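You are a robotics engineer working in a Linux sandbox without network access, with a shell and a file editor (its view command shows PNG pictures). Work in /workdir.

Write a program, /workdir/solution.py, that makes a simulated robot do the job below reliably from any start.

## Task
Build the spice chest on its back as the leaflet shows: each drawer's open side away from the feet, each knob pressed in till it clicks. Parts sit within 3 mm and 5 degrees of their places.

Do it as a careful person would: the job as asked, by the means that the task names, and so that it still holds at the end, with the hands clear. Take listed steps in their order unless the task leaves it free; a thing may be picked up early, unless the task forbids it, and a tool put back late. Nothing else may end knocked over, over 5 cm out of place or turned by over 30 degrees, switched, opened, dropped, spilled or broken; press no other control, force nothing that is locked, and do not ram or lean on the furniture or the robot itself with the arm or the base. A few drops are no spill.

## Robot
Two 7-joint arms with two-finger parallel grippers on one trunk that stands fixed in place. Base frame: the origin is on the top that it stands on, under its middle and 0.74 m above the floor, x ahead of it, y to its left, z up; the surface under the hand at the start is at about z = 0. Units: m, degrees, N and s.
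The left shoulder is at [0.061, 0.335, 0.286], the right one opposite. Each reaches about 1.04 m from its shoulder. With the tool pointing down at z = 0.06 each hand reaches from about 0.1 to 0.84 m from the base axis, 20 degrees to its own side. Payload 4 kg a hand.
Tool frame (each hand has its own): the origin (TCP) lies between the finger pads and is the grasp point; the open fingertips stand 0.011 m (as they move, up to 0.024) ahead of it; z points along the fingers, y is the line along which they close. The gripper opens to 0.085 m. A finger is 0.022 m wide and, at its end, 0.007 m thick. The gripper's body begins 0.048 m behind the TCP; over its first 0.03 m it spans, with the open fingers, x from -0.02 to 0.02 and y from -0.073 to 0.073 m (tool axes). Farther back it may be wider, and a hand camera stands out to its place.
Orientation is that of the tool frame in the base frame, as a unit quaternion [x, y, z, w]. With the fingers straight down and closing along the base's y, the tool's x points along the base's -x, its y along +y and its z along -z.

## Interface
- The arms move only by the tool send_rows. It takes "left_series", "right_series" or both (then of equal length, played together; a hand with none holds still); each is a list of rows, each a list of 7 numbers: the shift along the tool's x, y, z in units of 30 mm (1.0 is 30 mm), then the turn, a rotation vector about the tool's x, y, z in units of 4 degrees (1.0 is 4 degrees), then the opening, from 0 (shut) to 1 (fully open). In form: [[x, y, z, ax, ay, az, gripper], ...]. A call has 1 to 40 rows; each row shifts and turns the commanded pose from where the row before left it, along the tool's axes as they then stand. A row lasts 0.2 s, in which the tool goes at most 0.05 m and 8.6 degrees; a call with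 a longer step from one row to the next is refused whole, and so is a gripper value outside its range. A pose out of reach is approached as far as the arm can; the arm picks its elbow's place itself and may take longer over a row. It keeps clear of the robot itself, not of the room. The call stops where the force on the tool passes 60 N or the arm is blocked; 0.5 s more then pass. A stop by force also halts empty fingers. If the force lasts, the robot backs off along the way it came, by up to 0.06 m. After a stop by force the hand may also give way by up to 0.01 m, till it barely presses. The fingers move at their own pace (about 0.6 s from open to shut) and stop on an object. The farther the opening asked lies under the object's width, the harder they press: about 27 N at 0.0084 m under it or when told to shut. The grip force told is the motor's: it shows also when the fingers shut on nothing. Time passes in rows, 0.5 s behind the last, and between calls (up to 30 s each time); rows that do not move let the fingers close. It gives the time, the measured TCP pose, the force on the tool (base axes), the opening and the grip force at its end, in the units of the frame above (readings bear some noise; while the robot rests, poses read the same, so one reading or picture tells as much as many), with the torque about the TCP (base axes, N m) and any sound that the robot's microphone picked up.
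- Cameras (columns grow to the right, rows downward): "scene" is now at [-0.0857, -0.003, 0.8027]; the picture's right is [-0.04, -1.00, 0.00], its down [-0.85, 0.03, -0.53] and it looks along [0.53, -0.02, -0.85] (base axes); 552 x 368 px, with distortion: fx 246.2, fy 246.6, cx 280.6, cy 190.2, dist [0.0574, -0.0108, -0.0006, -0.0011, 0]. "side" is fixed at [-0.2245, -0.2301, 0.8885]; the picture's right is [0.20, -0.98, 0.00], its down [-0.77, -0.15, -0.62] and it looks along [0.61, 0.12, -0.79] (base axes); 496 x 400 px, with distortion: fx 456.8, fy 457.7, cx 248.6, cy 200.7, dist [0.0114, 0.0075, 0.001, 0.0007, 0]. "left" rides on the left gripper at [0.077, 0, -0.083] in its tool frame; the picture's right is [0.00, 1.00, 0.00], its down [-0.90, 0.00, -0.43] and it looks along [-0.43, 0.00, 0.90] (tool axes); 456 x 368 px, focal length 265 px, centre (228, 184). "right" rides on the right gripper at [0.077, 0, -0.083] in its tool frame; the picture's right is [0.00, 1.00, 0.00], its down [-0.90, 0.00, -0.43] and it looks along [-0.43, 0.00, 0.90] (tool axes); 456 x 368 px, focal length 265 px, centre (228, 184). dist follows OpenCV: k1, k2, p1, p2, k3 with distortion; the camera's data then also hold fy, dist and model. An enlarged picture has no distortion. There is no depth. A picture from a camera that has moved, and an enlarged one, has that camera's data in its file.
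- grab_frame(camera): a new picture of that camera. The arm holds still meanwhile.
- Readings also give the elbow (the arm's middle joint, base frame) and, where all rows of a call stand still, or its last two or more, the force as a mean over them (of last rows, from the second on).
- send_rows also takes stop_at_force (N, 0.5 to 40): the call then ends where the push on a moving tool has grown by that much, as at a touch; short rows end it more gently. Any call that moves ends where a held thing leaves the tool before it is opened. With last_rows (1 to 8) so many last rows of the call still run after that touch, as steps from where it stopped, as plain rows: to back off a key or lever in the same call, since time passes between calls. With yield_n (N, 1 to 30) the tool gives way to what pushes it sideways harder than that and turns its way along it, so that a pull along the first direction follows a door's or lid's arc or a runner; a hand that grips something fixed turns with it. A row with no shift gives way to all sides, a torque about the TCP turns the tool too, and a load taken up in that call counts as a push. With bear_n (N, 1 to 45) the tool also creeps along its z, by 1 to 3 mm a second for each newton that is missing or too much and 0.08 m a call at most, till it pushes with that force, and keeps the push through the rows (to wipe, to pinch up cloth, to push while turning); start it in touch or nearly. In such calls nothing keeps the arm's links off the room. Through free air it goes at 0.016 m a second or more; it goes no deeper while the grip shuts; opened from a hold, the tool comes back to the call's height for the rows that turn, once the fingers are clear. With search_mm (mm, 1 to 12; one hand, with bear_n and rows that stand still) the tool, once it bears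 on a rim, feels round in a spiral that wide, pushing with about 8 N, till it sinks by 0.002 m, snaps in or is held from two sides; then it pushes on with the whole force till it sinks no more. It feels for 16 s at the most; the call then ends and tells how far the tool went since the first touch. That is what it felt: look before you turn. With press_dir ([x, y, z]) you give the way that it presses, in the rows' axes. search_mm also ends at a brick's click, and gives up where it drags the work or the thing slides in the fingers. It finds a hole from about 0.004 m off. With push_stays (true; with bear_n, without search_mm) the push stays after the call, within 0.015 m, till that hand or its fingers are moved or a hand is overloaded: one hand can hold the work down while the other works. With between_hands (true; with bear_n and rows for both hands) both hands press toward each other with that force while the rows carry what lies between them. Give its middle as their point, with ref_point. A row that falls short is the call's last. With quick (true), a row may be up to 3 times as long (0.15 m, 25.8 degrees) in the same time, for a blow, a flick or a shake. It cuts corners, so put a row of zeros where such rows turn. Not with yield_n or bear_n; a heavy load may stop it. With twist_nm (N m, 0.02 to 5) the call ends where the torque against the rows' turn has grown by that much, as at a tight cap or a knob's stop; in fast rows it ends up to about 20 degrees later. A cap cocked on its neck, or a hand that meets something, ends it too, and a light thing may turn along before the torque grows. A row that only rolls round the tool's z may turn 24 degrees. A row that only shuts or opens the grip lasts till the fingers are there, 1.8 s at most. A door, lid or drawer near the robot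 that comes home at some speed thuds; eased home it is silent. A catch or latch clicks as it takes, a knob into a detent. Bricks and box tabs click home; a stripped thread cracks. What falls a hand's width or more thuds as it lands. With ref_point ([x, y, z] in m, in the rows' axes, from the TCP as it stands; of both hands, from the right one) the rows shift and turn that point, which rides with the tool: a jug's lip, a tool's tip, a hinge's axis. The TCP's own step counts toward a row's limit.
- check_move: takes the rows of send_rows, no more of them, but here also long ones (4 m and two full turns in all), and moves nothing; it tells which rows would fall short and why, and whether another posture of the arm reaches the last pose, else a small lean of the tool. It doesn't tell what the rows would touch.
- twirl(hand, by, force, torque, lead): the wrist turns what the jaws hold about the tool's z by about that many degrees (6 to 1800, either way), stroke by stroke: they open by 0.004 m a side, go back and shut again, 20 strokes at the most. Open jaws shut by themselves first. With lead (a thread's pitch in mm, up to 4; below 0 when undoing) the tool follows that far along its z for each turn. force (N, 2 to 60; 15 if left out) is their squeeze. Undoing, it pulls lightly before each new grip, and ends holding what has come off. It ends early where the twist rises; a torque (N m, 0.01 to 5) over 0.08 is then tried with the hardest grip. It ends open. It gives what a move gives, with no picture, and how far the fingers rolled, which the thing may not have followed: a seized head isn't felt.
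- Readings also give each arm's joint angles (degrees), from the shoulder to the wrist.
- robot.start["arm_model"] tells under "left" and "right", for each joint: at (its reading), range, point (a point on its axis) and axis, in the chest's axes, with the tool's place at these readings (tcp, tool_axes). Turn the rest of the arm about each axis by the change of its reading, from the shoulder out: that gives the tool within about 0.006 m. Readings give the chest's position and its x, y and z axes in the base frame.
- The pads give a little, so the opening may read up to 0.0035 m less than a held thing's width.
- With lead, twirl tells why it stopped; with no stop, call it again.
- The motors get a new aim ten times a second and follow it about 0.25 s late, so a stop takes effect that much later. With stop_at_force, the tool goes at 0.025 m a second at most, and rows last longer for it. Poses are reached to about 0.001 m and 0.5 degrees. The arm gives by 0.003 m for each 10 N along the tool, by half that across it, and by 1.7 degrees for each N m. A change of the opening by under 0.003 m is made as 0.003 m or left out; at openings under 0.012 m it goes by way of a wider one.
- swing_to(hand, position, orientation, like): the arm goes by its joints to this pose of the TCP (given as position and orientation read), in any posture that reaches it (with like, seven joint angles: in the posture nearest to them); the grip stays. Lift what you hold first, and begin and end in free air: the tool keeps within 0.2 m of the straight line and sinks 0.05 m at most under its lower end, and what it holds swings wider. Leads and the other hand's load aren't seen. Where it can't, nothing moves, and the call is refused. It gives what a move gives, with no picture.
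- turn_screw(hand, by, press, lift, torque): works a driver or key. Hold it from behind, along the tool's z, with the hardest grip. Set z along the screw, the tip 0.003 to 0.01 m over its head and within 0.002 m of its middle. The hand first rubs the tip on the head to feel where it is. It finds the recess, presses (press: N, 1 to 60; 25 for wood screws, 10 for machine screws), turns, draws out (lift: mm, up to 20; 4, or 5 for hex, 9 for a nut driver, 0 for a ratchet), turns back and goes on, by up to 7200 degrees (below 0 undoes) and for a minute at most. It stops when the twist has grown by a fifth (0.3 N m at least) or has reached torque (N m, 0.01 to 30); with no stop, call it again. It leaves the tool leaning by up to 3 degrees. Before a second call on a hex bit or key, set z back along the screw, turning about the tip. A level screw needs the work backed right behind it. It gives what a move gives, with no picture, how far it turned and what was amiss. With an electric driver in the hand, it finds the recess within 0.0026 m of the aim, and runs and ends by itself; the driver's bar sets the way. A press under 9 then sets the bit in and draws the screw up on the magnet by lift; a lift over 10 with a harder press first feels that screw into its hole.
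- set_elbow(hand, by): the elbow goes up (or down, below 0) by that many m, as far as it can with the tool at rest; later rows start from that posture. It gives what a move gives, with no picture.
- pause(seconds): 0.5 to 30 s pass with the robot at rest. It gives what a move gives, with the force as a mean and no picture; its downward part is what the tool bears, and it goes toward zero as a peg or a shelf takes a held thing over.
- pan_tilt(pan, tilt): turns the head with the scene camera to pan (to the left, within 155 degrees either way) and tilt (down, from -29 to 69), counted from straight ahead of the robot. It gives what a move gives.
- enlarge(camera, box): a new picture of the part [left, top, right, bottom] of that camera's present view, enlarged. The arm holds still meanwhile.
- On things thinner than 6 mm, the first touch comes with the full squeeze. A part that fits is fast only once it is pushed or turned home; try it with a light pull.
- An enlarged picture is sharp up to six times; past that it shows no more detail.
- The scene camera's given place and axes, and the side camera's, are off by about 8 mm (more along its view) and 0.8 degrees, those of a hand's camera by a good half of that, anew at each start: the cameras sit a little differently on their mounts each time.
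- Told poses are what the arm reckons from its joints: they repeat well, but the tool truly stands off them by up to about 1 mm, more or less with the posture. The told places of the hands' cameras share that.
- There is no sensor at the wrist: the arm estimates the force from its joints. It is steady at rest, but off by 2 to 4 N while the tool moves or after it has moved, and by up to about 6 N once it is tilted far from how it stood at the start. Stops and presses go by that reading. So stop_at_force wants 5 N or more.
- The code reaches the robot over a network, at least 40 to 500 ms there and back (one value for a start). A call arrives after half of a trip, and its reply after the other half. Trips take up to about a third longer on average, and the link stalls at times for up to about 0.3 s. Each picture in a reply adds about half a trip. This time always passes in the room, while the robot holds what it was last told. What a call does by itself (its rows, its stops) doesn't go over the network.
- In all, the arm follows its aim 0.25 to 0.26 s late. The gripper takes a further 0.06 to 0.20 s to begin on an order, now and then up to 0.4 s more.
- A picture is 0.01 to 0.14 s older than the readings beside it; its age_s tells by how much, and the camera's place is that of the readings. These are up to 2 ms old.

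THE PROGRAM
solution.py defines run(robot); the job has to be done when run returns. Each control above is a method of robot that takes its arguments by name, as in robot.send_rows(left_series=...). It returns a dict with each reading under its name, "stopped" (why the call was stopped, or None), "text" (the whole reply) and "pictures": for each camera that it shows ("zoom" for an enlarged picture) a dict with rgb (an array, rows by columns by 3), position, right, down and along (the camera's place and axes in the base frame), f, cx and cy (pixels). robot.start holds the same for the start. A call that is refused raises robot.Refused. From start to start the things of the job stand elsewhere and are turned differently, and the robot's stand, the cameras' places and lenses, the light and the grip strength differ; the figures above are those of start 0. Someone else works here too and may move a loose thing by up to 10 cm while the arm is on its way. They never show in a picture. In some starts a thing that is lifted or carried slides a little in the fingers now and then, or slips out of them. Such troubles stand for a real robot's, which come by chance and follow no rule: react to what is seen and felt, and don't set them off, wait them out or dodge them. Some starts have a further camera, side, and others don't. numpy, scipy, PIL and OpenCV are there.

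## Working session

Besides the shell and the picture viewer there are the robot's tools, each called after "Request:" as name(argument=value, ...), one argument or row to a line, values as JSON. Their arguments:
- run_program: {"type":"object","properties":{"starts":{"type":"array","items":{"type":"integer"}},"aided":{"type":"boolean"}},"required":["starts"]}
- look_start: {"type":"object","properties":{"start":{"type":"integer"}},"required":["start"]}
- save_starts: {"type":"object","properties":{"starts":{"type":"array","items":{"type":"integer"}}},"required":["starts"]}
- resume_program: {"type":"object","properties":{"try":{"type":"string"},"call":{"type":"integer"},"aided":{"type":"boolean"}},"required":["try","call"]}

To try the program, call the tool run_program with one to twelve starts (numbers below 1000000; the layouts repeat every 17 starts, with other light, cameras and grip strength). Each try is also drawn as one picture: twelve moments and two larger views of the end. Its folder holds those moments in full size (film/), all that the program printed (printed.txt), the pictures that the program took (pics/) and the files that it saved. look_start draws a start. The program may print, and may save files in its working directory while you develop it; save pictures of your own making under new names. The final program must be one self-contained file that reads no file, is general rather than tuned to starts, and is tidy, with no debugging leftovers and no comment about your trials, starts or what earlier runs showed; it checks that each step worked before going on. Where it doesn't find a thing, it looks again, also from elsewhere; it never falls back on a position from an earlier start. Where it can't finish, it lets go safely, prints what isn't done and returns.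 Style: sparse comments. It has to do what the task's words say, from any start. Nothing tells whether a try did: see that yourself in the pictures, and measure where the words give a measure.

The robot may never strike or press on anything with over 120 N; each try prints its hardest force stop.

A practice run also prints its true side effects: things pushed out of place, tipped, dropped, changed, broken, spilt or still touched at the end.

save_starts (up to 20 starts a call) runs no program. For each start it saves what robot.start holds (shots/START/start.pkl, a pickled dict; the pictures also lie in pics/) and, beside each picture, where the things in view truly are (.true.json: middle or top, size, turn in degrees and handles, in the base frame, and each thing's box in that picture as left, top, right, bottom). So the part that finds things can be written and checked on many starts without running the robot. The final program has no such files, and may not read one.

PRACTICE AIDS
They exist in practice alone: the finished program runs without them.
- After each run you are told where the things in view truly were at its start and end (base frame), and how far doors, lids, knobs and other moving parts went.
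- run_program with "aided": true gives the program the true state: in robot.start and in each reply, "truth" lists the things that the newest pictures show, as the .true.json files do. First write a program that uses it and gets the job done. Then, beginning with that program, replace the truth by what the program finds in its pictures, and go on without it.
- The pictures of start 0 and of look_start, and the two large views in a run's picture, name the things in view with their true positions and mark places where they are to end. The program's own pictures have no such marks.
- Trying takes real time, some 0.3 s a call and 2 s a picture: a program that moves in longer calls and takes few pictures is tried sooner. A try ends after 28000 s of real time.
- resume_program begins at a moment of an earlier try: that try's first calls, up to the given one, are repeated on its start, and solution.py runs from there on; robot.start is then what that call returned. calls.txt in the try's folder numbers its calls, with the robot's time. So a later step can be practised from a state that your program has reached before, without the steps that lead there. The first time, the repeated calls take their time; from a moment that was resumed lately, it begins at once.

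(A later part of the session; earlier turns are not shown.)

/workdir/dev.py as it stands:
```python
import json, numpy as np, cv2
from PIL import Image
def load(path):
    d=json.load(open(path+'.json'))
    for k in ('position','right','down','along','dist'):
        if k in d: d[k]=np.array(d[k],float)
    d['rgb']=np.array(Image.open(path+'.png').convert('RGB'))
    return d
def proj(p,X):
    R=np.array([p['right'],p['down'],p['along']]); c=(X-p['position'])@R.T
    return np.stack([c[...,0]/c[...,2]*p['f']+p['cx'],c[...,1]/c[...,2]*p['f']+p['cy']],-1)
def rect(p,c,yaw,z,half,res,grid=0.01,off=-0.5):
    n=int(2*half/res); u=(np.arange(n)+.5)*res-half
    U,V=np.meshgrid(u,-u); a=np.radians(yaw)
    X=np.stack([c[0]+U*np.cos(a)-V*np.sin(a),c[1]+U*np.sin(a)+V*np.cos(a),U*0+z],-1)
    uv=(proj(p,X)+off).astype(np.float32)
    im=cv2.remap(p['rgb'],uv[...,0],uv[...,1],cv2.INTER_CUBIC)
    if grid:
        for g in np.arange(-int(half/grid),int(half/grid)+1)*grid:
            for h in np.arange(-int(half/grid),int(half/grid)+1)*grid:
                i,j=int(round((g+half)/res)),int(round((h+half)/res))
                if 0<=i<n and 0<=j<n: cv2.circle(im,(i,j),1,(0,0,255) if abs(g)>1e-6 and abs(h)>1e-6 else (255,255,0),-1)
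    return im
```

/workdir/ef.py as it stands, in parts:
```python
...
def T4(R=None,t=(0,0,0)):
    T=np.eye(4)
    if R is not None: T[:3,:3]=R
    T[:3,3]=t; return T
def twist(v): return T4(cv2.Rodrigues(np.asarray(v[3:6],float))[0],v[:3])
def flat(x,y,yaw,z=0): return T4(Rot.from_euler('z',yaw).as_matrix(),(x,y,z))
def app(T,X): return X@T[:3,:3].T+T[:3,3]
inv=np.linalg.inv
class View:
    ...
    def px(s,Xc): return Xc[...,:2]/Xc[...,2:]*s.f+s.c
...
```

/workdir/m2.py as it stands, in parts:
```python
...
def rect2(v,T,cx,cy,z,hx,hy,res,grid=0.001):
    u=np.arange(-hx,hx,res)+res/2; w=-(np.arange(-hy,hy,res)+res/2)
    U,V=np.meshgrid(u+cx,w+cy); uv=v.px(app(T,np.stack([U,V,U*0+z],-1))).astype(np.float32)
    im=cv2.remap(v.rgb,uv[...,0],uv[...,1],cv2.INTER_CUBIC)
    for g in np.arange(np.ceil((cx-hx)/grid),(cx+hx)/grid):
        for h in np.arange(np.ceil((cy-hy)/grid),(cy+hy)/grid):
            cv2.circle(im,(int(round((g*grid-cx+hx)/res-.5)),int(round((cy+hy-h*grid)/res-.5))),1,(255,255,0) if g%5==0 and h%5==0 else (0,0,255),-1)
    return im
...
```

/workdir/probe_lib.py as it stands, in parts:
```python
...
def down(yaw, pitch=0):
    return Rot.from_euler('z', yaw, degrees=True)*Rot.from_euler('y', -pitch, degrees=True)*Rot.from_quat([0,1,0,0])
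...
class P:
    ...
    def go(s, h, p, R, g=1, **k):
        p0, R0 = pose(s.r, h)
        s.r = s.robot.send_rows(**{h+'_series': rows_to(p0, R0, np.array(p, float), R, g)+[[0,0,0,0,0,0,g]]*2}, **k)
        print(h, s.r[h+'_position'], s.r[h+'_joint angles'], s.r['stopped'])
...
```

View /tmp/m.png

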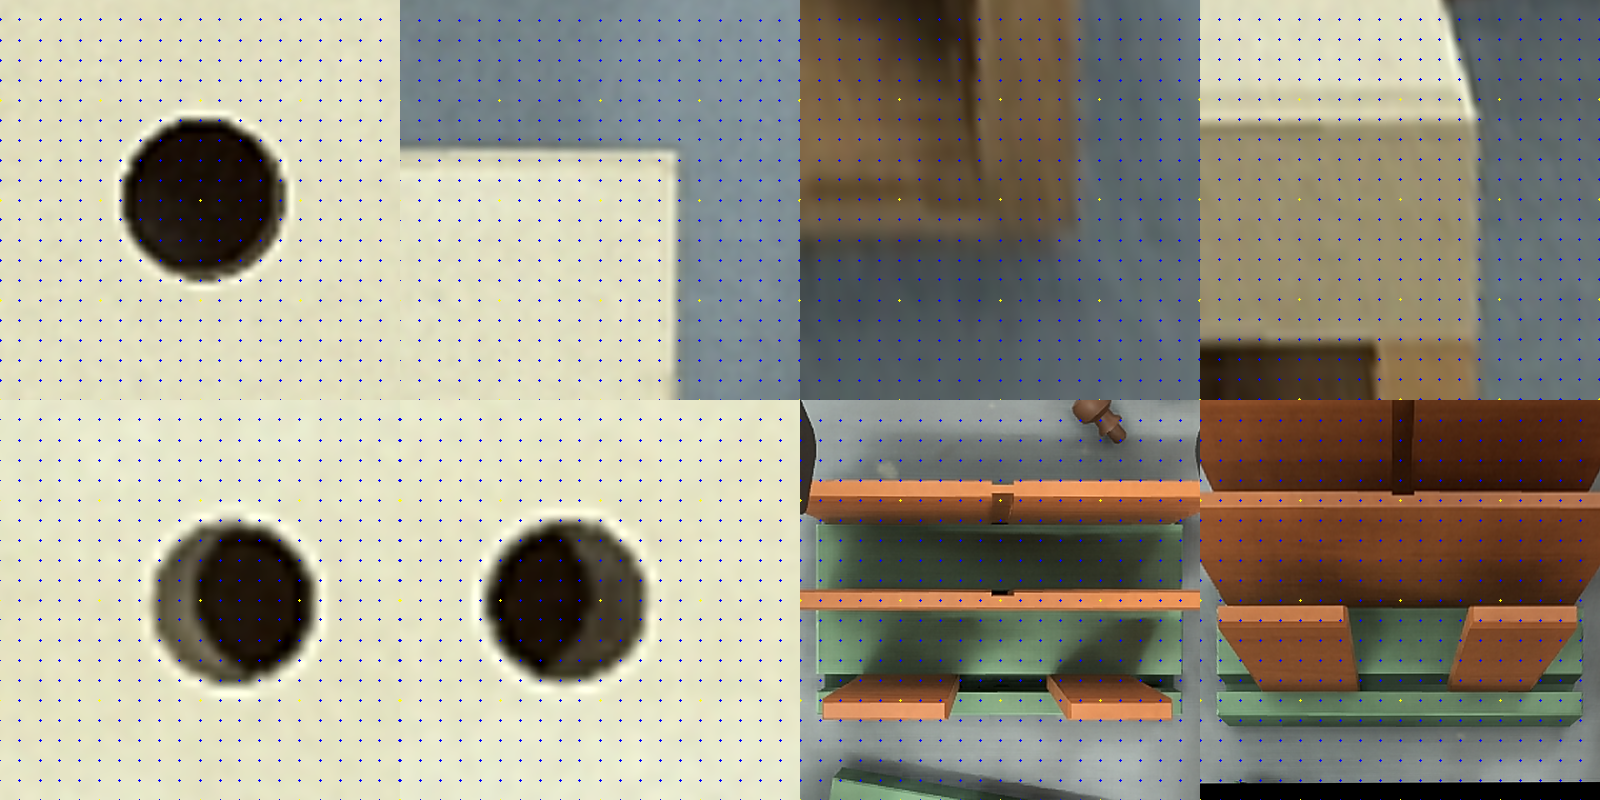

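```bash
cd /workdir; cat > m4.py <<'E'
from ef import *
from m2 import rect2
xl=np.load('/tmp/xc.npy'); dl=xl[3:9]
vs=[View(load('runs/004_start7/k%d'%k)) for k in range(2)]
# profile (z from the peg tip, r)
def circles(x):
    return x[6:].reshape(-1,2)
prof=np.array([(0,2.2),(1.2,3.7),(8,3.7),(8,7),(9.5,7),(13,4.3),(17,4.3),(19,8),(22,10),(28,10),(32,7)])/1000
def frame(x):
    R=Rot.from_euler('ZY',[x[3],x[4]]).as_matrix(); return T4(R,x[:3])@T4(None,(0,0,-.016))
v=vs[0]; Tc=v.told@twist(dl)
for name,yaw in [('a',-22),('b',158)]:
    pass
x=np.r_[.149,.228,.008,np.radians(-22),np.radians(78),0]
ims=[]
for v in vs:
    Tc=v.told@twist(dl)
    m=(v.img[...,0]-v.img[...,2]>12)&(v.img[...,0]>v.img[...,1]+5); yy,xx=np.nonzero(m)
    ray=Tc[:3,:3]@np.r_[(np.array([xx.mean(),yy.mean()])-v.c)/v.f,1]; print(Tc[:3,3]+ray*(.009-Tc[2,3])/ray[2])
    ax=np.array([np.cos(np.radians(-22))*.978,np.sin(np.radians(-22))*.978,.208])
    for ax in [np.array([np.cos(np.radians(a))*.978,np.sin(np.radians(a))*.978,.208]) for a in (-60,)]:
        c=np.array([.149,.228,.008]); d=Tc[:3,3]-c; yv=np.cross(d,ax); yv/=np.linalg.norm(yv)
        T=T4(np.stack([ax,yv,np.cross(ax,yv)],1),c)
        ims.append(rect2(v,inv(Tc)@T,0,0,0,.02,.014,.00005))
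Image.fromarray(np.hstack(ims)).save('/tmp/m.png')
E
python3 m4.py
```

```text
[0.15057343 0.22602758 0.009     ]
[0.1509284  0.22623634 0.009     ]
```

View /tmp/m.png

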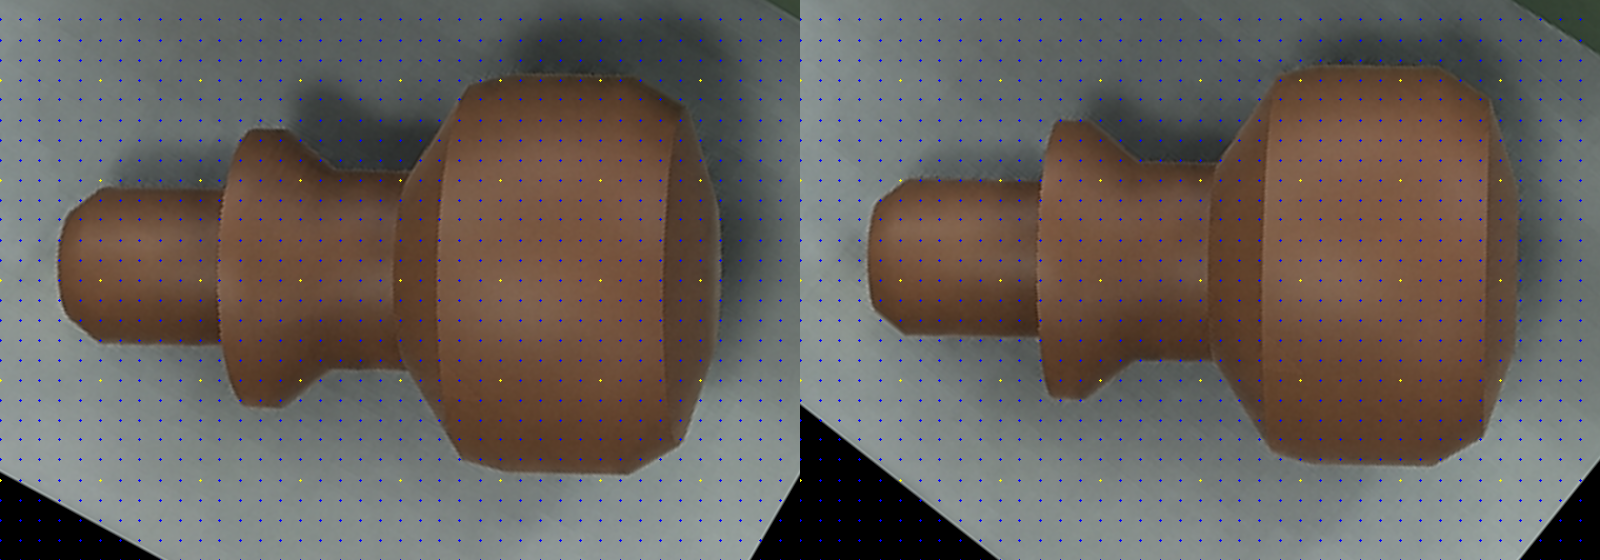

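```bash
cd /workdir; cat > m5.py <<'E'
from ef import *
from m2 import rect2
from scipy.optimize import least_squares
xl=np.load('/tmp/xc.npy'); dl=xl[3:9]
v=View(load('runs/002_start7/pics/005_scene')); z=View(load('runs/002_start7/pics/006_zoom'))
l=View(load('runs/003_start7/l'))
def corners(x):
    T=flat(x[0],x[1],x[2]); w,L,a=x[3:6]
    return app(T,np.array([(0,w,x[6]),(0,-w,x[6]),(L*np.cos(a),w,L*np.sin(a)+x[6]),(L*np.cos(a),-w,L*np.sin(a)+x[6])]))
def res(x):
    C=corners(x)
    return np.r_[(v.px(app(inv(v.told),C))-[(231,226),(331,227),(228,154),(336,156)]).ravel(),(l.px(app(inv(l.told@twist(dl)),C[:2]))-np.array([(444,118),(108,105)])/1.2).ravel(),(z.px(app(inv(z.told),C[2:]))-[(148,620-372),(439,624-372)]).ravel()/2, x[6]*1000]
r=least_squares(res,[.52,0,0,.2,.3,.8,0]); print(r.x,np.degrees(r.x[5]),r.fun.round(1)); print(corners(r.x))
k=View(load('runs/003_start7/k0'))
for zz in (.01,.014,.02):
    T=k.told@twist(dl)
    P=[]
    for u in [(584,598),(1002,594),(1002,789),(587,790),(647,635),(793,634),(939,633),(648,752)]:
        u=(np.array(u)-[547,441])/1.2; ray=T[:3,:3]@np.r_[(u-k.c)/k.f,1]; P.append(T[:3,3]+ray*(zz-T[2,3])/ray[2])
    print(zz,(np.array(P)[:,:2]*1000).round(1).tolist())
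vs=[View(load('runs/005_start7/r%d'%k)) for k in range(5)]
ims=[]
for zz in (.012,.016):
  ims.append(np.hstack([rect2(vs[k],inv(vs[k].told@twist(dl)),.27,.21,zz,.14,.12,.0005,.01) for k in (0,3,4)]))
Image.fromarray(np.vstack(ims)).save('/tmp/m.png')
E
python3 m5.py; python3 -c "
from PIL import Image
a=[Image.open('/workdir/runs/004_start7/g%d.png'%k).crop((150,70,330,300)).resize((540,690),Image.LANCZOS) for k in (0,1,2)]
W=Image.new('RGB',(1620,690))
for i,x in enumerate(a): W.paste(x,(540*i,0))
W.save('/tmp/m1.png')"; cat runs/004_start7/g0.json
```

```text
[ 5.28864424e-01  8.46974294e-03 -4.50641174e-02  2.13386281e-01
  3.02402546e-01  1.01967299e+00 -2.10565568e-04] 58.42295861367765 [-2.6 -2.  -3.   0.5 -1.8 -0.8 -2.6  0.  -2.7 -0.2 -3.2 -0.2 -1.9 -0.7
 -2.5  1.1 -0.2]
[[ 5.38477234e-01  2.21639391e-01 -2.10565568e-04]
 [ 5.19251613e-01 -2.04699905e-01 -2.10565568e-04]
 [ 6.96667925e-01  2.14505838e-01  2.57417300e-01]
 [ 6.77442305e-01 -2.11833459e-01  2.57417300e-01]]
0.01 [[171.6, 120.8], [171.3, 269.4], [240.8, 269.0], [239.9, 121.1], [184.9, 143.0], [185.0, 194.9], [185.0, 246.9], [226.5, 142.9]]
0.014 [[172.0, 122.5], [171.8, 268.1], [239.9, 267.7], [239.0, 122.8], [185.1, 144.2], [185.1, 195.1], [185.2, 246.0], [225.9, 144.2]]
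0.02 [[172.7, 125.0], [172.4, 266.1], [238.5, 265.7], [237.6, 125.2], [185.3, 146.1], [185.4, 195.4], [185.4, 244.7], [224.9, 146.0]]
{"position": [0.329, -0.2488, 0.3655], "right": [-1.0, 0.0008, -0.0045], "down": [-0.0045, 0.0457, 0.9989], "along": [0.001, 0.9989, -0.0457], "f": 265.2, "cx": 228.0, "cy": 184.0, "age_s": 0.028}
```

View /tmp/m.png

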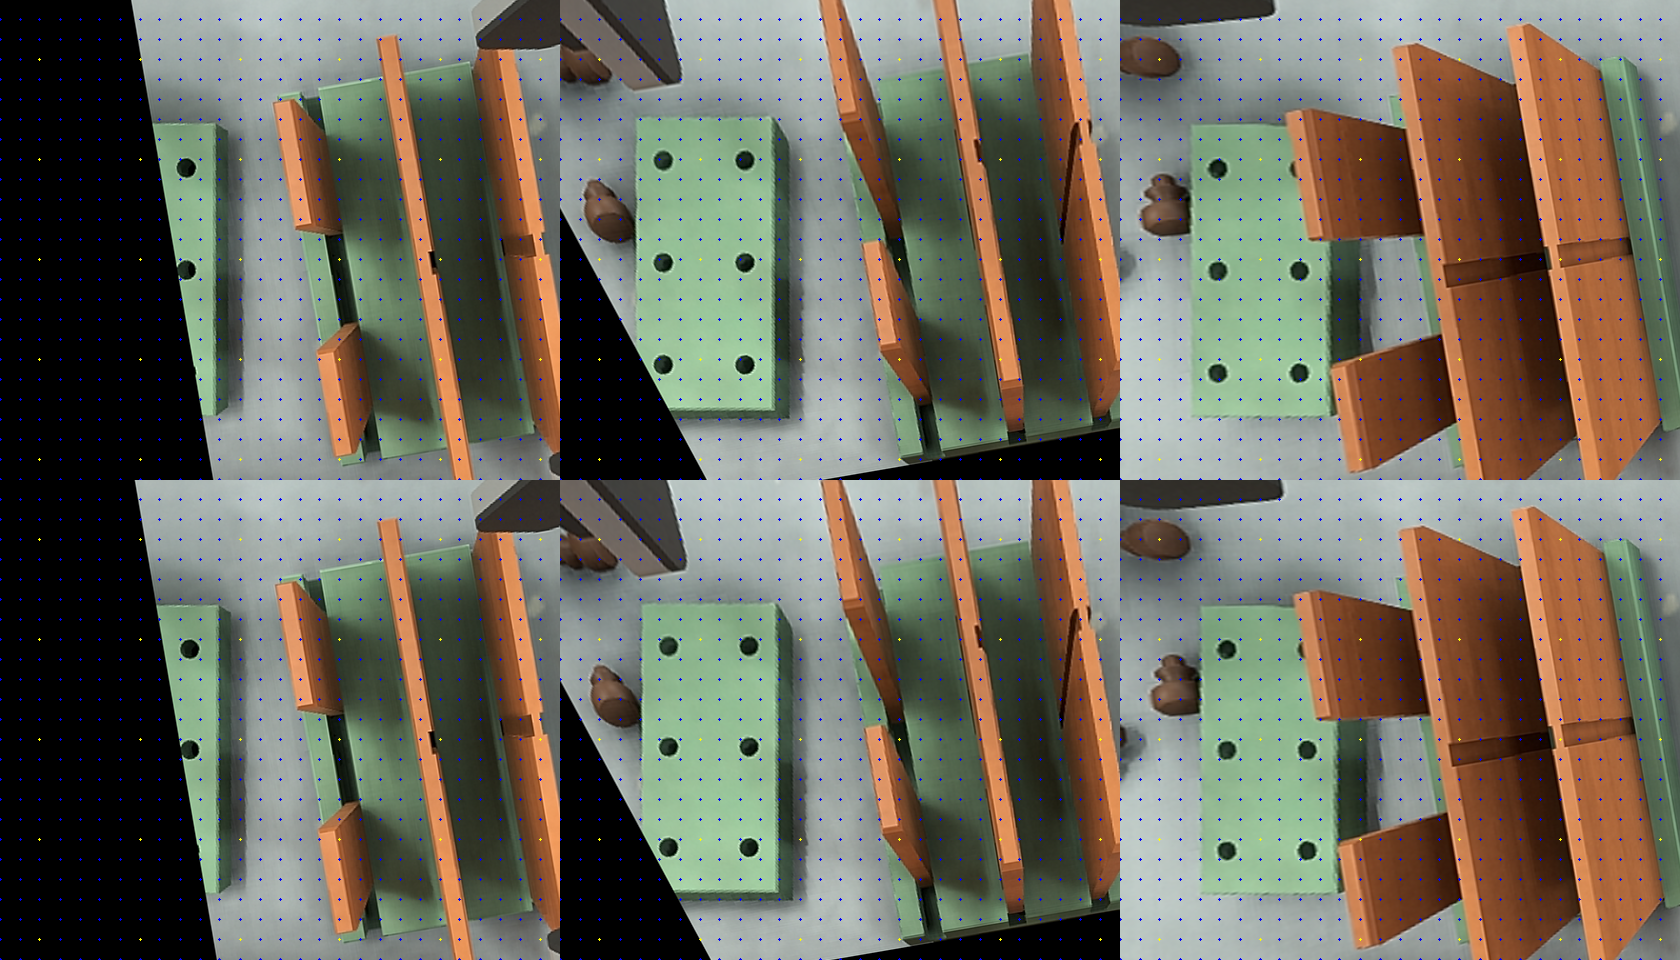

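View /tmp/m1.png

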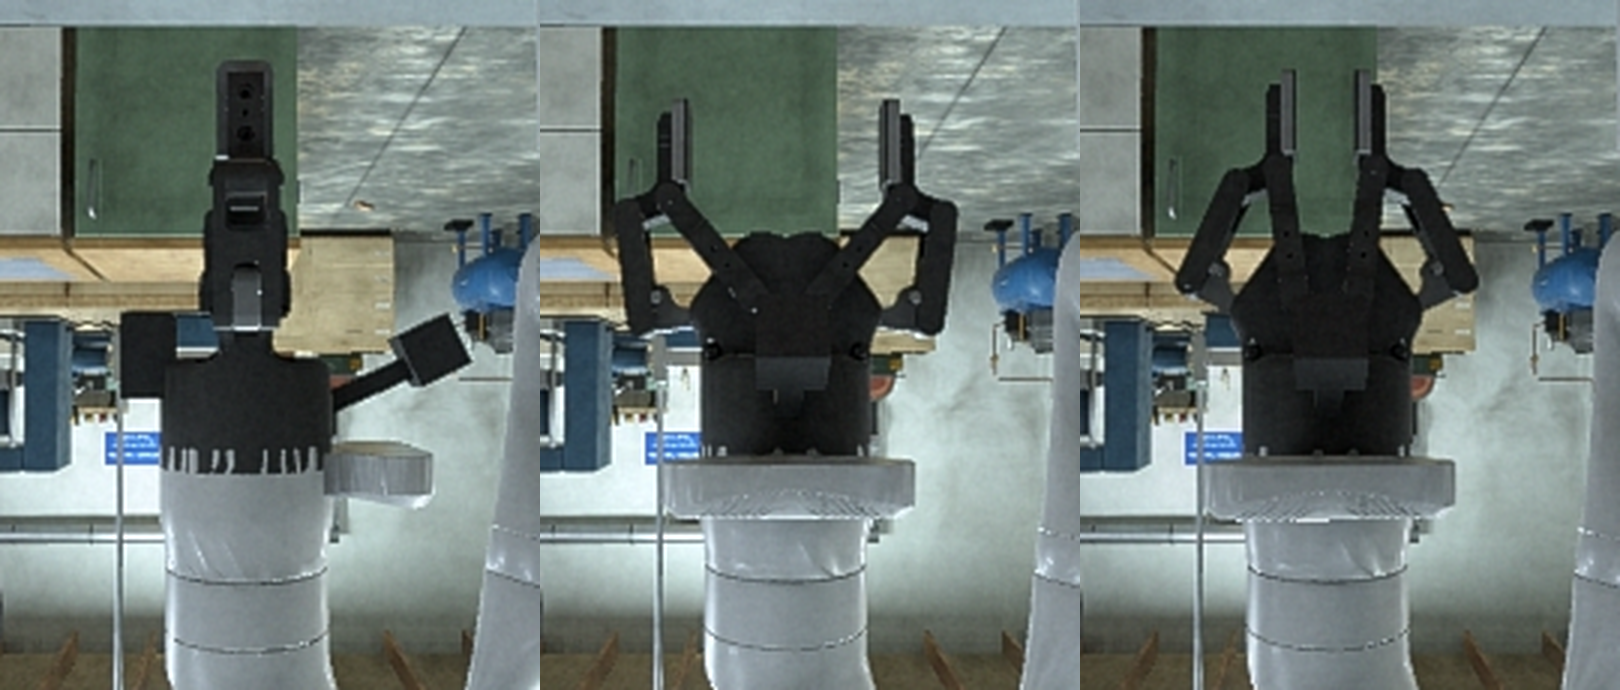

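```bash
cd /workdir; cat > m6.py <<'E'
from ef import *
import json,pickle
def pj(p,X):
    R=np.array([p['right'],p['down'],p['along']]); c=(X-p['position'])@R.T; x=c[...,:2]/c[...,2:]
    if 'dist' in p:
        r2=(x**2).sum(-1,keepdims=True); x=x*(1+p['dist'][0]*r2+p['dist'][1]*r2*r2)
    return x*p['f']+[p['cx']-.5,p['cy']-.5]
for s in range(17):
    d=pickle.load(open(f'shots/{s}/start.pkl','rb'))
    for cam in ('scene','left','right'):
        p=d['pictures'][cam]; im=p['rgb'].astype(float); h,w=im.shape[:2]
        g=np.stack(np.meshgrid(np.arange(.1,.5,.01),np.arange(-.35,.6,.01),[0]),-1).reshape(-1,3)
        u=pj(p,g).round().astype(int); u=u[(u[:,0]>=0)&(u[:,0]<w)&(u[:,1]>=0)&(u[:,1]<h)]
        c=im[u[:,1],u[:,0]]; c=c[c[:,2]>c[:,0]*.9]; tab=np.median(c,0)
        out=[]
        T=json.load(open(f'shots/{s}/pics/000_{cam}.true.json'))['things']
        for key,z,off in (('carcass',.006,0),('drawer',.08,.022),('knob',.012,0)):
            cs=[]
            for t in T:
                if key in t['name']:
                    a=np.radians(t['yaw']); u=pj(p,np.array([t['centre'][0]+off*np.cos(a),t['centre'][1]+off*np.sin(a),z])).round().astype(int)
                    if 3<=u[0]<w-3 and 3<=u[1]<h-3:
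                        c=im[u[1]-2:u[1]+3,u[0]-2:u[0]+3].reshape(-1,3); c=c[np.argsort(c[:,2]/(c[:,0]+1))[3 if key=='knob' else 12]]; cs.append(c)
            if cs:
                c=np.median(cs,0); l=np.log((c+3)/(tab+3)); out.append('%s %s rg %.2f gb %.2f'%(key[:2],c.astype(int),l[0]-l[1],l[1]-l[2]))
        print(s,cam[0],tab.astype(int),'|'.join(out))
E
python3 m6.py
cat probe_lib.py > solution.py; cat >> solution.py <<'E'
def run(robot):
    a = P(robot)
    a.go('left', [0.35, 0.1, 0.25], down(0))
    def st(rows, **k):
        r = robot.send_rows(left_series=rows, **k); a.r = r
        print(rows[0], len(rows), r['clock'], r['left_position'], r['left_orientation'], r['left_force'], r['stopped'], r['left_opening'])
    Z = [0,0,0,0,0,0,1]
    for i in range(3): st([Z])
    for i in range(5): st([[0.01,0,0,0,0,0,1]])
    for i in range(2): st([Z])
    for i in range(5): st([[-0.01,0,0,0,0,0,1]])
    for i in range(2): st([Z])
    for i in range(4): st([[0,0,0,0.05,0,0,1]])
    st([[0,0,0,-0.2,0,0,1]])
    st([[0,0,1,0,0,0,1]]*3); st([Z]); st([Z]*4); st([Z]*10)
    st([[0,0,-1,0,0,0,1]]*3); st([Z]); st([Z]*4); st([Z]*10)
    for i in range(8): st([[0,0,.33333,0,0,0,1]])
    st([[0,0,-1,0,0,0,1]]*3)
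    st([[0,0,1,0,0,0,1]]*3, stop_at_force=6)
    for g in (.8,.6,.4,.3,.2,.1,0): st([[0,0,0,0,0,0,g]])
    r = robot.check_move(left_series=[[0,0,0,0,0,-60,0]]); print(r)
    r = robot.check_move(left_series=[[0,0,1,0,0,0,0]]); print(r)
    r = robot.check_move(left_series=[[8,8,0,0,0,0,0]]); print(r)
    r = robot.swing_to(hand='left', position=[0.35,0.3,0.3], orientation=list(down(180).as_quat()), like=[0,0,0,100,0,80,0]); print(r)
    r = robot.set_elbow(hand='left', by=-0.1); print(r['text'])
E
```

```text
0 s [166 180 179] ca [169 106  67] rg 0.54 gb 0.44|dr [202 190 158] rg 0.14 gb 0.18|kn [107  97  88] rg 0.17 gb 0.09
0 l [166 184 188] ca [182 115  77] rg 0.55 gb 0.41|dr [255 255 255] rg 0.10 gb 0.02
0 r [153 170 170] ca [183 122  86] rg 0.50 gb 0.34|dr [244 246 232] rg 0.10 gb 0.06|kn [59 43 31] rg 0.40 gb 0.30
1 s [144 157 158] ca [126  72  43] rg 0.63 gb 0.50|dr [225 211 174] rg 0.15 gb 0.20|kn [76 61 53] rg 0.29 gb 0.14
1 l [149 179 196] ca [133  88  61] rg 0.58 gb 0.44|dr [231 245 220] rg 0.12 gb 0.20|kn [80 65 53] rg 0.39 gb 0.27
1 r [143 154 159] ca [148  88  54] rg 0.58 gb 0.50|dr [247 237 203] rg 0.12 gb 0.18|kn [66 48 36] rg 0.38 gb 0.30
2 s [139 147 149] ca [135  77  46] rg 0.60 gb 0.50|dr [228 212 181] rg 0.13 gb 0.17|kn [149 153 154] rg 0.03 gb 0.01
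2 l [118 134 143] kn [68 48 36] rg 0.45 gb 0.33
2 r [140 152 158] dr [235 223 190] rg 0.13 gb 0.20|kn [94 71 58] rg 0.35 gb 0.23
3 s [172 174 164] ca [157  93  53] rg 0.52 gb 0.48|dr [248 241 209] rg 0.04 gb 0.08|kn [59 42 32] rg 0.33 gb 0.19
3 l [112 114 107] kn [96 64 42] rg 0.40 gb 0.33
3 r [180 186 177] ca [162  89  50] rg 0.62 gb 0.50|dr [254 253 217] rg 0.04 gb 0.10|kn [50 36 23] rg 0.34 gb 0.36
4 s [128 132 131] ca [82 40 20] rg 0.71 gb 0.62|dr [194 180 149] rg 0.10 gb 0.18|kn [126 125 118] rg 0.04 gb 0.04
4 l [123 124 120] ca [159  96  67] rg 0.50 gb 0.31|kn [94 66 52] rg 0.35 gb 0.19
4 r [151 151 147] ca [158  84  46] rg 0.62 gb 0.55|dr [235 205 160] rg 0.13 gb 0.22
5 s [153 156 154] ca [164  94  58] rg 0.56 gb 0.45|dr [255 240 197] rg 0.08 gb 0.18|kn [118 107  98] rg 0.12 gb 0.07
5 l [125 133 130] kn [98 79 68] rg 0.26 gb 0.13
5 r [130 138 137] ca [132  78  49] rg 0.57 gb 0.44|dr [219 213 177] rg 0.09 gb 0.18|kn [56 36 24] rg 0.47 gb 0.36
6 s [160 173 168] ca [181 112  71] rg 0.55 gb 0.41|dr [255 255 214] rg 0.08 gb 0.14|kn [83 65 49] rg 0.32 gb 0.24
6 l [149 153 144] kn [79 54 37] rg 0.39 gb 0.29
6 r [126 129 121] ca [154  90  54] rg 0.55 gb 0.43|dr [251 228 176] rg 0.12 gb 0.19|kn [82 69 58] rg 0.19 gb 0.10
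7 s [117 131 131] ca [143  87  54] rg 0.59 gb 0.46|dr [214 204 170] rg 0.16 gb 0.18|kn [78 61 46] rg 0.35 gb 0.27
7 l [124 132 129] ca [155  91  55] rg 0.58 gb 0.46|kn [75 52 39] rg 0.40 gb 0.26
7 r [ 92 105 108] ca [136  88  62] rg 0.55 gb 0.36|dr [199 196 166] rg 0.14 gb 0.19|kn [46 32 24] rg 0.45 gb 0.28
8 s [124 128 117] ca [148  90  54] rg 0.52 gb 0.40|dr [206 186 139] rg 0.13 gb 0.20|kn [37 30 19] rg 0.24 gb 0.30
8 l [143 147 140] ca [127  69  36] rg 0.62 gb 0.57|dr [232 214 168] rg 0.11 gb 0.19|kn [66 41 25] rg 0.47 gb 0.40
8 r [107 112 105] ca [136  83  54] rg 0.53 gb 0.34|dr [220 203 152] rg 0.13 gb 0.22|kn [73 52 38] rg 0.37 gb 0.23
9 s [138 143 136] ca [110  62  38] rg 0.59 gb 0.41|dr [235 221 179] rg 0.10 gb 0.16|kn [67 50 39] rg 0.32 gb 0.18
9 l [127 136 133] ca [132  78  52] rg 0.58 gb 0.37|dr [223 206 163] rg 0.15 gb 0.21|kn [83 58 38] rg 0.41 gb 0.38
9 r [145 156 155] ca [140  80  48] rg 0.62 gb 0.48|dr [255 253 218] rg 0.08 gb 0.14|kn [96 79 68] rg 0.26 gb 0.14
10 s [132 135 131] ca [130  72  39] rg 0.59 gb 0.55|dr [221 202 165] rg 0.11 gb 0.17|kn [108  79  64] rg 0.32 gb 0.17
10 l [122 130 128] ca [155  90  55] rg 0.60 gb 0.45|kn [93 60 41] rg 0.49 gb 0.34
10 r [163 167 165] ca [150  87  55] rg 0.55 gb 0.43|dr [255 250 204] rg 0.04 gb 0.19|kn [31 16  7] rg 0.60 gb 0.63
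11 s [138 150 148] ca [114  72  46] rg 0.53 gb 0.41|dr [239 233 196] rg 0.11 gb 0.16|kn [79 66 56] rg 0.25 gb 0.15
11 l [144 138 131] ca [165  88  53] rg 0.57 gb 0.43|dr [244 203 156] rg 0.14 gb 0.20|kn [89 58 41] rg 0.36 gb 0.27
11 r [156 151 145] ca [174  94  55] rg 0.57 gb 0.47|dr [254 248 205] rg -0.01 gb 0.15|kn [70 42 27] rg 0.45 gb 0.37
12 s [142 149 143] ca [147  81  46] rg 0.63 gb 0.50|dr [244 221 177] rg 0.14 gb 0.18|kn [74 58 48] rg 0.28 gb 0.14
12 l [111 121 122] kn [67 48 36] rg 0.40 gb 0.28
12 r [113 125 131] dr [213 208 177] rg 0.12 gb 0.20|kn [76 70 58] rg 0.18 gb 0.23
13 s [127 138 136] ca [141  86  55] rg 0.56 gb 0.41|dr [223 212 172] rg 0.13 gb 0.19|kn [88 69 54] rg 0.32 gb 0.21
13 l [130 133 130] kn [65 42 29] rg 0.44 gb 0.32
13 r [117 128 129] ca [124  75  48] rg 0.58 gb 0.43|dr [222 215 181] rg 0.12 gb 0.18|kn [78 64 49] rg 0.28 gb 0.26
14 s [130 134 138] ca [111  58  33] rg 0.65 gb 0.56|dr [235 217 190] rg 0.11 gb 0.16|kn [123 117 115] rg 0.08 gb 0.05
14 l [ 99 104 105] ca [171 109  79] rg 0.49 gb 0.32|kn [52 36 29] rg 0.38 gb 0.22
14 r [111 120 125] ca [109  63  38] rg 0.60 gb 0.52|dr [203 195 164] rg 0.11 gb 0.21|kn [50 33 26] rg 0.46 gb 0.26
15 s [126 141 144] ca [119  69  40] rg 0.64 gb 0.54|dr [212 207 171] rg 0.13 gb 0.21|kn [78 67 58] rg 0.26 gb 0.16
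15 l [133 148 146] ca [165 107  72] rg 0.53 gb 0.37|dr [240 237 201] rg 0.12 gb 0.15|kn [70 52 40] rg 0.39 gb 0.23
15 r [143 156 153] ca [146  89  54] rg 0.57 gb 0.46|dr [235 226 182] rg 0.13 gb 0.19|kn [70 52 36] rg 0.37 gb 0.32
16 s [142 159 168] ca [145  87  55] rg 0.61 gb 0.49|dr [233 235 216] rg 0.10 gb 0.14|kn [86 69 62] rg 0.32 gb 0.16
16 l [152 164 169] ca [179 111  75] rg 0.54 gb 0.41|kn [86 65 54] rg 0.34 gb 0.21
16 r [151 157 165] ca [178 105  70] rg 0.55 gb 0.44|dr [249 239 213] rg 0.08 gb 0.16|kn [124  64  33] rg 0.68 gb 0.67
```

Request:
run_program(
  starts=[7],
  aided=true,
)

```text
start 7: the program ran to its end; ended at 74 s after 53 calls; force stops 0; side effects: none; picture: runs/006_start7/film.png
truly, at the start (base frame, m): spice chest carcass middle [0.314, -0.033, 0.047], turned -96.0 degrees; single groove shelf middle [0.343, 0.199, 0.046], turned -80.0 degrees; double groove shelf middle [0.384, 0.207, 0.046], turned -80.0 degrees; wide divider middle [0.293, 0.237, 0.046], turned -80.0 degrees; narrow divider middle [0.309, 0.148, 0.046], turned -80.0 degrees; long drawer box middle [0.511, -0.359, 0.04], turned 116.0 degrees; deep drawer box middle [0.2, -0.193, 0.04], turned 14.0 degrees; deep drawer box middle [0.365, -0.196, 0.04], turned 11.0 degrees; shallow drawer box middle [0.39, -0.315, 0.04], turned -95.0 degrees; shallow drawer box middle [0.322, -0.405, 0.04], turned 98.0 degrees; turned walnut knob middle [0.133, 0.302, 0.008], turned 130.0 degrees; turned walnut knob middle [0.479, 0.132, 0.008], turned -10.0 degrees; turned walnut knob middle [0.104, 0.015, 0.008], turned 158.0 degrees; turned walnut knob middle [0.446, 0.163, 0.008], turned -177.0 degrees; turned walnut knob middle [0.149, 0.228, 0.008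], turned 68.0 degrees; turned walnut knob middle [0.106, 0.193, 0.008], turned -154.0 degrees
truly, at the end (base frame, m): spice chest carcass middle [0.314, -0.033, 0.047], turned -96.0 degrees; single groove shelf middle [0.343, 0.199, 0.046], turned -80.0 degrees; double groove shelf middle [0.384, 0.207, 0.046], turned -80.0 degrees; wide divider middle [0.293, 0.237, 0.046], turned -80.0 degrees; narrow divider middle [0.309, 0.148, 0.046], turned -80.0 degrees; long drawer box middle [0.511, -0.359, 0.04], turned 116.0 degrees; deep drawer box middle [0.2, -0.193, 0.04], turned 14.0 degrees; deep drawer box middle [0.365, -0.196, 0.04], turned 11.0 degrees; shallow drawer box middle [0.39, -0.315, 0.04], turned -95.0 degrees; shallow drawer box middle [0.322, -0.405, 0.04], turned 98.0 degrees; turned walnut knob middle [0.133, 0.302, 0.008], turned 130.0 degrees; turned walnut knob middle [0.479, 0.132, 0.008], turned -10.0 degrees; turned walnut knob middle [0.104, 0.015, 0.008], turned 158.0 degrees; turned walnut knob middle [0.446, 0.163, 0.008], turned -177.0 degrees; turned walnut knob middle [0.149, 0.228, 0.008], turned 68.0 degrees; turned walnut knob middle [0.106, 0.193, 0.008], turned -154.0 degrees
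, 'yaw': -80.0, 'tilt': 0, 'foot_top_z': [0.006, 0.086]}, {'name': 'long drawer box', 'centre': [0.511, -0.359, 0.04], 'size': [0.165, 0.051, 0.08], 'yaw': 116.0, 'tilt': 0, 'foot_top_z': [0.0, 0.08]}, {'name': 'deep drawer box', 'centre': [0.2, -0.193, 0.04], 'size': [0.078, 0.043, 0.08], 'yaw': 14.0, 'tilt': 0, 'foot_top_z': [0.0, 0.08]}, {'name': 'deep drawer box', 'centre': [0.365, -0.196, 0.04], 'size': [0.078, 0.043, 0.08], 'yaw': 11.0, 'tilt': 0, 'foot_top_z': [0.0, 0.08]}, {'name': 'shallow drawer box', 'centre': [0.39, -0.315, 0.04], 'size': [0.078, 0.035, 0.08], 'yaw': -95.0, 'tilt': 0, 'foot_top_z': [0.0, 0.08]}, {'name': 'shallow drawer box', 'centre': [0.322, -0.405, 0.04], 'size': [0.078, 0.035, 0.08], 'yaw': 98.0, 'tilt': 0, 'foot_top_z': [0.0, 0.08]}, {'name': 'turned walnut knob', 'centre': [0.133, 0.302, 0.008], 'size': [0.02, 0.02, 0.032], 'yaw': 130.0, 'tilt': 78, 'foot_top_z': [-0.007, 0.024]}, {'name': 'turned walnut knob', 'centre': [0.479, 0.132, 0.008], 'size': [0.02, 0.02, 0.032], 'yaw': -10.0, 'tilt': 78, 'foot_top_z': [-0.007, 0.024]}, {'name': 'turned walnut knob', 'centre': [0.104, 0.015, 0.008], 'size': [0.02, 0.02, 0.032], 'yaw': 158.0, 'tilt': 78, 'foot_top_z': [-0.007, 0.024]}, {'name': 'turned walnut knob', 'centre': [0.446, 0.163, 0.008], 'size': [0.02, 0.02, 0.032], 'yaw': -177.0, 'tilt': 78, 'foot_top_z': [-0.007, 0.024]}, {'name': 'turned walnut knob', 'centre': [0.149, 0.228, 0.008], 'size': [0.02, 0.02, 0.032], 'yaw': 68.0, 'tilt': 78, 'foot_top_z': [-0.007, 0.024]}, {'name': 'turned walnut knob', 'centre': [0.106, 0.193, 0.008], 'size': [0.02, 0.02, 0.032], 'yaw': -154.0, 'tilt': 78, 'foot_top_z': [-0.007, 0.024]}], 'pictures': {}}
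clock: 74.1
left_position: [0.3501, 0.2998, 0.3002]
left_orientation: [1.0, -0.002, 0.0, 0.001]
left_force: [-0.5, -0.8, -3.4]
left_torque: [-0.02, 0.11, -0.1]
left_opening: 0.0
left_finger_force: 25.8
left_joint angles: [111.1, -34.3, 68.7, 110.4, 31.8, 84.4, -49.6]
left_elbow: [0.1528, 0.5428, 0.637]
left hand out of reach, approached as far as the arm can: row 1
right_position: [0.4123, -0.203, 0.3734]
right_orientation: [0.0, 1.0, 0.001, 0.001]
right_force: [0.5, 0.0, -0.1]
right_torque: [0.03, 0.06, 0.02]
right_opening: 0.0851
right_finger_force: 0.1
right_joint angles: [-26.5, 16.5, -62.1, 83.9, 14.6, 88.2, 145.0]
right_elbow: [0.1582, -0.389, 0.6908]
chest position: [0.0, -0.0002, 0.2856]
chest axes: [[1.0, 0.0, 0.0], [0.0, 1.0, 0.0], [0.0, 0.0, 1.0]]
head pan, tilt: [-3.0, 62.6]
```

```bash
cd /workdir; head -52 runs/006_start7/printed.txt | cut -c1-260
```

```text
left [0.3497, 0.0999, 0.2498] [11.3, 14.9, -33.6, 103.2, 9.1, 64.5, 132.0] None
[0, 0, 0, 0, 0, 0, 1] 1 2.7 [0.3499, 0.1, 0.2498] [0.0, 1.0, 0.0, 0.0] [0.4, -0.4, -2.2] None 0.0851
[0, 0, 0, 0, 0, 0, 1] 1 3.7 [0.3499, 0.1, 0.2498] [0.0, 1.0, 0.0, 0.0] [0.4, -0.4, -2.2] None 0.0851
[0, 0, 0, 0, 0, 0, 1] 1 4.7 [0.3499, 0.1, 0.2498] [0.0, 1.0, 0.0, 0.0] [0.4, -0.4, -2.2] None 0.0851
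[0.01, 0, 0, 0, 0, 0, 1] 1 5.8 [0.3499, 0.1, 0.2498] [0.0, 1.0, 0.0, 0.0] [0.4, -0.3, -2.3] None 0.0851
[0.01, 0, 0, 0, 0, 0, 1] 1 6.8 [0.3499, 0.1, 0.2498] [0.0, 1.0, 0.0, 0.0] [0.4, -0.4, -2.1] None 0.0851
[0.01, 0, 0, 0, 0, 0, 1] 1 7.8 [0.3488, 0.1001, 0.2496] [0.0, 1.0, 0.0, 0.0] [-0.3, -0.8, -1.9] None 0.0851
[0.01, 0, 0, 0, 0, 0, 1] 1 8.8 [0.3489, 0.1001, 0.2496] [0.0, 1.0, 0.0, 0.0] [-0.4, -0.7, -2.0] None 0.0851
[0.01, 0, 0, 0, 0, 0, 1] 1 9.8 [0.3489, 0.1001, 0.2496] [0.0, 1.0, 0.0, 0.0] [-0.4, -0.7, -2.0] None 0.0851
[0, 0, 0, 0, 0, 0, 1] 1 10.8 [0.3489, 0.1001, 0.2496] [0.0, 1.0, 0.0, 0.0] [-0.4, -0.8, -1.9] None 0.0851
[0, 0, 0, 0, 0, 0, 1] 1 11.8 [0.3489, 0.1001, 0.2496] [0.0, 1.0, 0.0, 0.0] [-0.4, -0.7, -2.0] None 0.0851
[-0.01, 0, 0, 0, 0, 0, 1] 1 12.8 [0.3489, 0.1001, 0.2496] [0.0, 1.0, 0.0, 0.0] [-0.4, -0.7, -2.0] None 0.0851
[-0.01, 0, 0, 0, 0, 0, 1] 1 13.8 [0.3489, 0.1001, 0.2496] [0.0, 1.0, 0.0, 0.0] [-0.3, -0.7, -2.0] None 0.0851
[-0.01, 0, 0, 0, 0, 0, 1] 1 14.9 [0.3489, 0.1001, 0.2496] [0.0, 1.0, 0.0, 0.0] [-0.4, -0.7, -2.0] None 0.0851
[-0.01, 0, 0, 0, 0, 0, 1] 1 15.9 [0.3499, 0.0999, 0.2497] [0.0, 1.0, 0.0, 0.0] [-0.8, -0.6, -1.8] None 0.0851
[-0.01, 0, 0, 0, 0, 0, 1] 1 16.9 [0.3498, 0.0999, 0.2497] [0.0, 1.0, 0.0, 0.0] [-0.9, -0.5, -1.9] None 0.0851
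[0, 0, 0, 0, 0, 0, 1] 1 17.9 [0.3498, 0.1, 0.2497] [0.0, 1.0, 0.0, 0.0] [-0.8, -0.6, -1.9] None 0.0851
[0, 0, 0, 0, 0, 0, 1] 1 18.9 [0.3498, 0.1, 0.2497] [0.0, 1.0, 0.0, 0.0] [-0.9, -0.7, -1.9] None 0.0851
[0, 0, 0, 0.05, 0, 0, 1] 1 19.9 [0.3498, 0.0999, 0.2497] [0.0, 1.0, 0.0, 0.0] [-0.9, -0.6, -1.8] None 0.0851
[0, 0, 0, 0.05, 0, 0, 1] 1 20.9 [0.3498, 0.1003, 0.2495] [-0.001, 1.0, -0.005, 0.0] [-1.1, -0.3, -1.4] None 0.0851
[0, 0, 0, 0.05, 0, 0, 1] 1 22.0 [0.3498, 0.1, 0.2497] [0.0, 1.0, -0.005, 0.0] [-1.0, -0.4, -1.5] None 0.0851
[0, 0, 0, 0.05, 0, 0, 1] 1 23.0 [0.3498, 0.1, 0.2496] [0.0, 1.0, -0.005, 0.0] [-1.0, -0.4, -1.5] None 0.0851
[0, 0, 0, -0.2, 0, 0, 1] 1 24.0 [0.3499, 0.0997, 0.2498] [0.0, 1.0, 0.0, 0.0] [-0.9, 0.2, -2.0] None 0.0851
[0, 0, 1, 0, 0, 0, 1] 3 25.4 [0.3498, 0.0993, 0.1599] [-0.001, 1.0, 0.0, -0.001] [-0.8, -2.4, -1.2] None 0.0851
[0, 0, 0, 0, 0, 0, 1] 1 26.4 [0.3494, 0.0996, 0.1601] [0.0, 1.0, 0.0, 0.0] [-1.2, -2.3, -0.4] None 0.0851
[0, 0, 0, 0, 0, 0, 1] 4 28.0 [0.3494, 0.0996, 0.16] [0.0, 1.0, 0.0, 0.0] [-1.2, -2.2, -0.5] None 0.0851
[0, 0, 0, 0, 0, 0, 1] 10 30.8 [0.3494, 0.0996, 0.16] [0.0, 1.0, 0.0, 0.0] [-1.3, -2.2, -0.6] None 0.0851
[0, 0, -1, 0, 0, 0, 1] 3 32.2 [0.3502, 0.0998, 0.2511] [-0.001, 1.0, -0.002, 0.001] [0.5, -2.7, -2.4] None 0.0851
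[0, 0, 0, 0, 0, 0, 1] 1 33.3 [0.35, 0.1001, 0.2503] [0.0, 1.0, 0.0, 0.0] [-0.2, -2.7, -2.5] None 0.0851
[0, 0, 0, 0, 0, 0, 1] 4 34.9 [0.35, 0.1001, 0.2504] [0.0, 1.0, 0.0, 0.0] [-0.2, -2.6, -2.4] None 0.0851
[0, 0, 0, 0, 0, 0, 1] 10 37.7 [0.35, 0.1001, 0.2504] [0.0, 1.0, 0.0, 0.0] [-0.4, -2.7, -2.5] None 0.0851
[0, 0, 0.33333, 0, 0, 0, 1] 1 38.7 [0.3505, 0.1, 0.24] [0.0, 1.0, 0.0, 0.0] [0.4, -0.5, -1.8] None 0.0851
[0, 0, 0.33333, 0, 0, 0, 1] 1 39.7 [0.3493, 0.1001, 0.23] [0.0, 1.0, 0.0, 0.0] [-0.5, 0.1, -1.6] None 0.0851
[0, 0, 0.33333, 0, 0, 0, 1] 1 40.7 [0.3504, 0.0996, 0.2203] [0.0, 1.0, 0.0, 0.0] [-1.3, 0.4, -1.6] None 0.0851
[0, 0, 0.33333, 0, 0, 0, 1] 1 41.7 [0.3494, 0.1, 0.2101] [0.0, 1.0, 0.0, 0.0] [-1.9, -1.0, -2.2] None 0.0851
[0, 0, 0.33333, 0, 0, 0, 1] 1 42.8 [0.3499, 0.0995, 0.2003] [0.0, 1.0, 0.0, 0.0] [-1.8, -1.9, -2.5] None 0.0851
[0, 0, 0.33333, 0, 0, 0, 1] 1 43.8 [0.3496, 0.0994, 0.1903] [0.0, 1.0, 0.0, 0.0] [-0.6, -0.8, -4.0] None 0.0851
[0, 0, 0.33333, 0, 0, 0, 1] 1 44.8 [0.3497, 0.0997, 0.1797] [0.0, 1.0, 0.0, -0.001] [-0.4, -1.0, -2.4] None 0.0851
[0, 0, 0.33333, 0, 0, 0, 1] 1 45.8 [0.3497, 0.1002, 0.1696] [0.0, 1.0, 0.0, -0.001] [-0.6, -1.9, -1.7] None 0.0851
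[0, 0, -1, 0, 0, 0, 1] 3 47.2 [0.349, 0.1, 0.2604] [0.0, 1.0, -0.001, 0.001] [-0.7, -1.2, -3.2] None 0.0851
[0, 0, 1, 0, 0, 0, 1] 3 51.6 [0.3495, 0.1, 0.1697] [0.0, 1.0, 0.0, -0.001] [-2.0, -0.3, -1.3] None 0.0851
[0, 0, 0, 0, 0, 0, 0.8] 1 52.8 [0.3495, 0.1002, 0.17] [0.0, 1.0, 0.0, 0.0] [-2.0, -0.3, -1.3] None 0.0684
[0, 0, 0, 0, 0, 0, 0.6] 1 54.0 [0.3495, 0.1002, 0.1699] [0.0, 1.0, 0.0, 0.0] [-2.0, -0.3, -1.3] None 0.0511
[0, 0, 0, 0, 0, 0, 0.4] 1 55.5 [0.3495, 0.1002, 0.1699] [0.0, 1.0, 0.0, 0.0] [-2.1, -0.4, -1.3] None 0.0344
[0, 0, 0, 0, 0, 0, 0.3] 1 56.7 [0.3495, 0.1002, 0.1699] [0.0, 1.0, 0.0, 0.0] [-2.0, -0.3, -1.3] None 0.0253
[0, 0, 0, 0, 0, 0, 0.2] 1 57.9 [0.3495, 0.1001, 0.1698] [0.0, 1.0, 0.0, 0.0] [-2.2, -0.3, -1.2] None 0.0173
[0, 0, 0, 0, 0, 0, 0.1] 1 59.1 [0.3495, 0.1001, 0.1698] [0.0, 1.0, 0.0, 0.0] [-2.2, -0.2, -1.2] None 0.0087
[0, 0, 0, 0, 0, 0, 0] 1 60.5 [0.3495, 0.1001, 0.1697] [0.0, 1.0, 0.0, 0.0] [-2.1, -0.3, -1.2] None 0.0
{'stopped': None, 'text': 'every row is in reach', 'every row is in reach': '', 'truth': [{'name': 'spice chest carcass', 'centre': [0.314, -0.033, 0.047], 'size': [0.208, 0.203, 0.094], 'yaw': -96.0, 'tilt': 0, 'foot_top_z': [0.0, 0.094]}, {'name': 'single gr
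{'stopped': None, 'text': 'every row is in reach', 'every row is in reach': '', 'truth': [{'name': 'spice chest carcass', 'centre': [0.314, -0.033, 0.047], 'size': [0.208, 0.203, 0.094], 'yaw': -96.0, 'tilt': 0, 'foot_top_z': [0.0, 0.094]}, {'name': 'single gr
{'stopped': None, 'text': "left hand would fall short: row 1 (row 1: the arm would meet the robot's body; short by 0.111 m and 0.0 degrees; no clear posture reaches the last pose from here)", 'left hand would fall short': "row 1 (row 1: the arm would meet the 
{'stopped': None, 'text': 'clock: 69.1\nleft_position: [0.35, 0.3, 0.3003]\nleft_orientation: [1.0, -0.001, 0.0, 0.001]\nleft_force: [1.1, -0.5, -1.1]\nleft_torque: [0.05, 0.27, -0.01]\nleft_opening: 0.0\nleft_finger_force: 26.0\nleft_joint angles: [2.0, -0.9,
```

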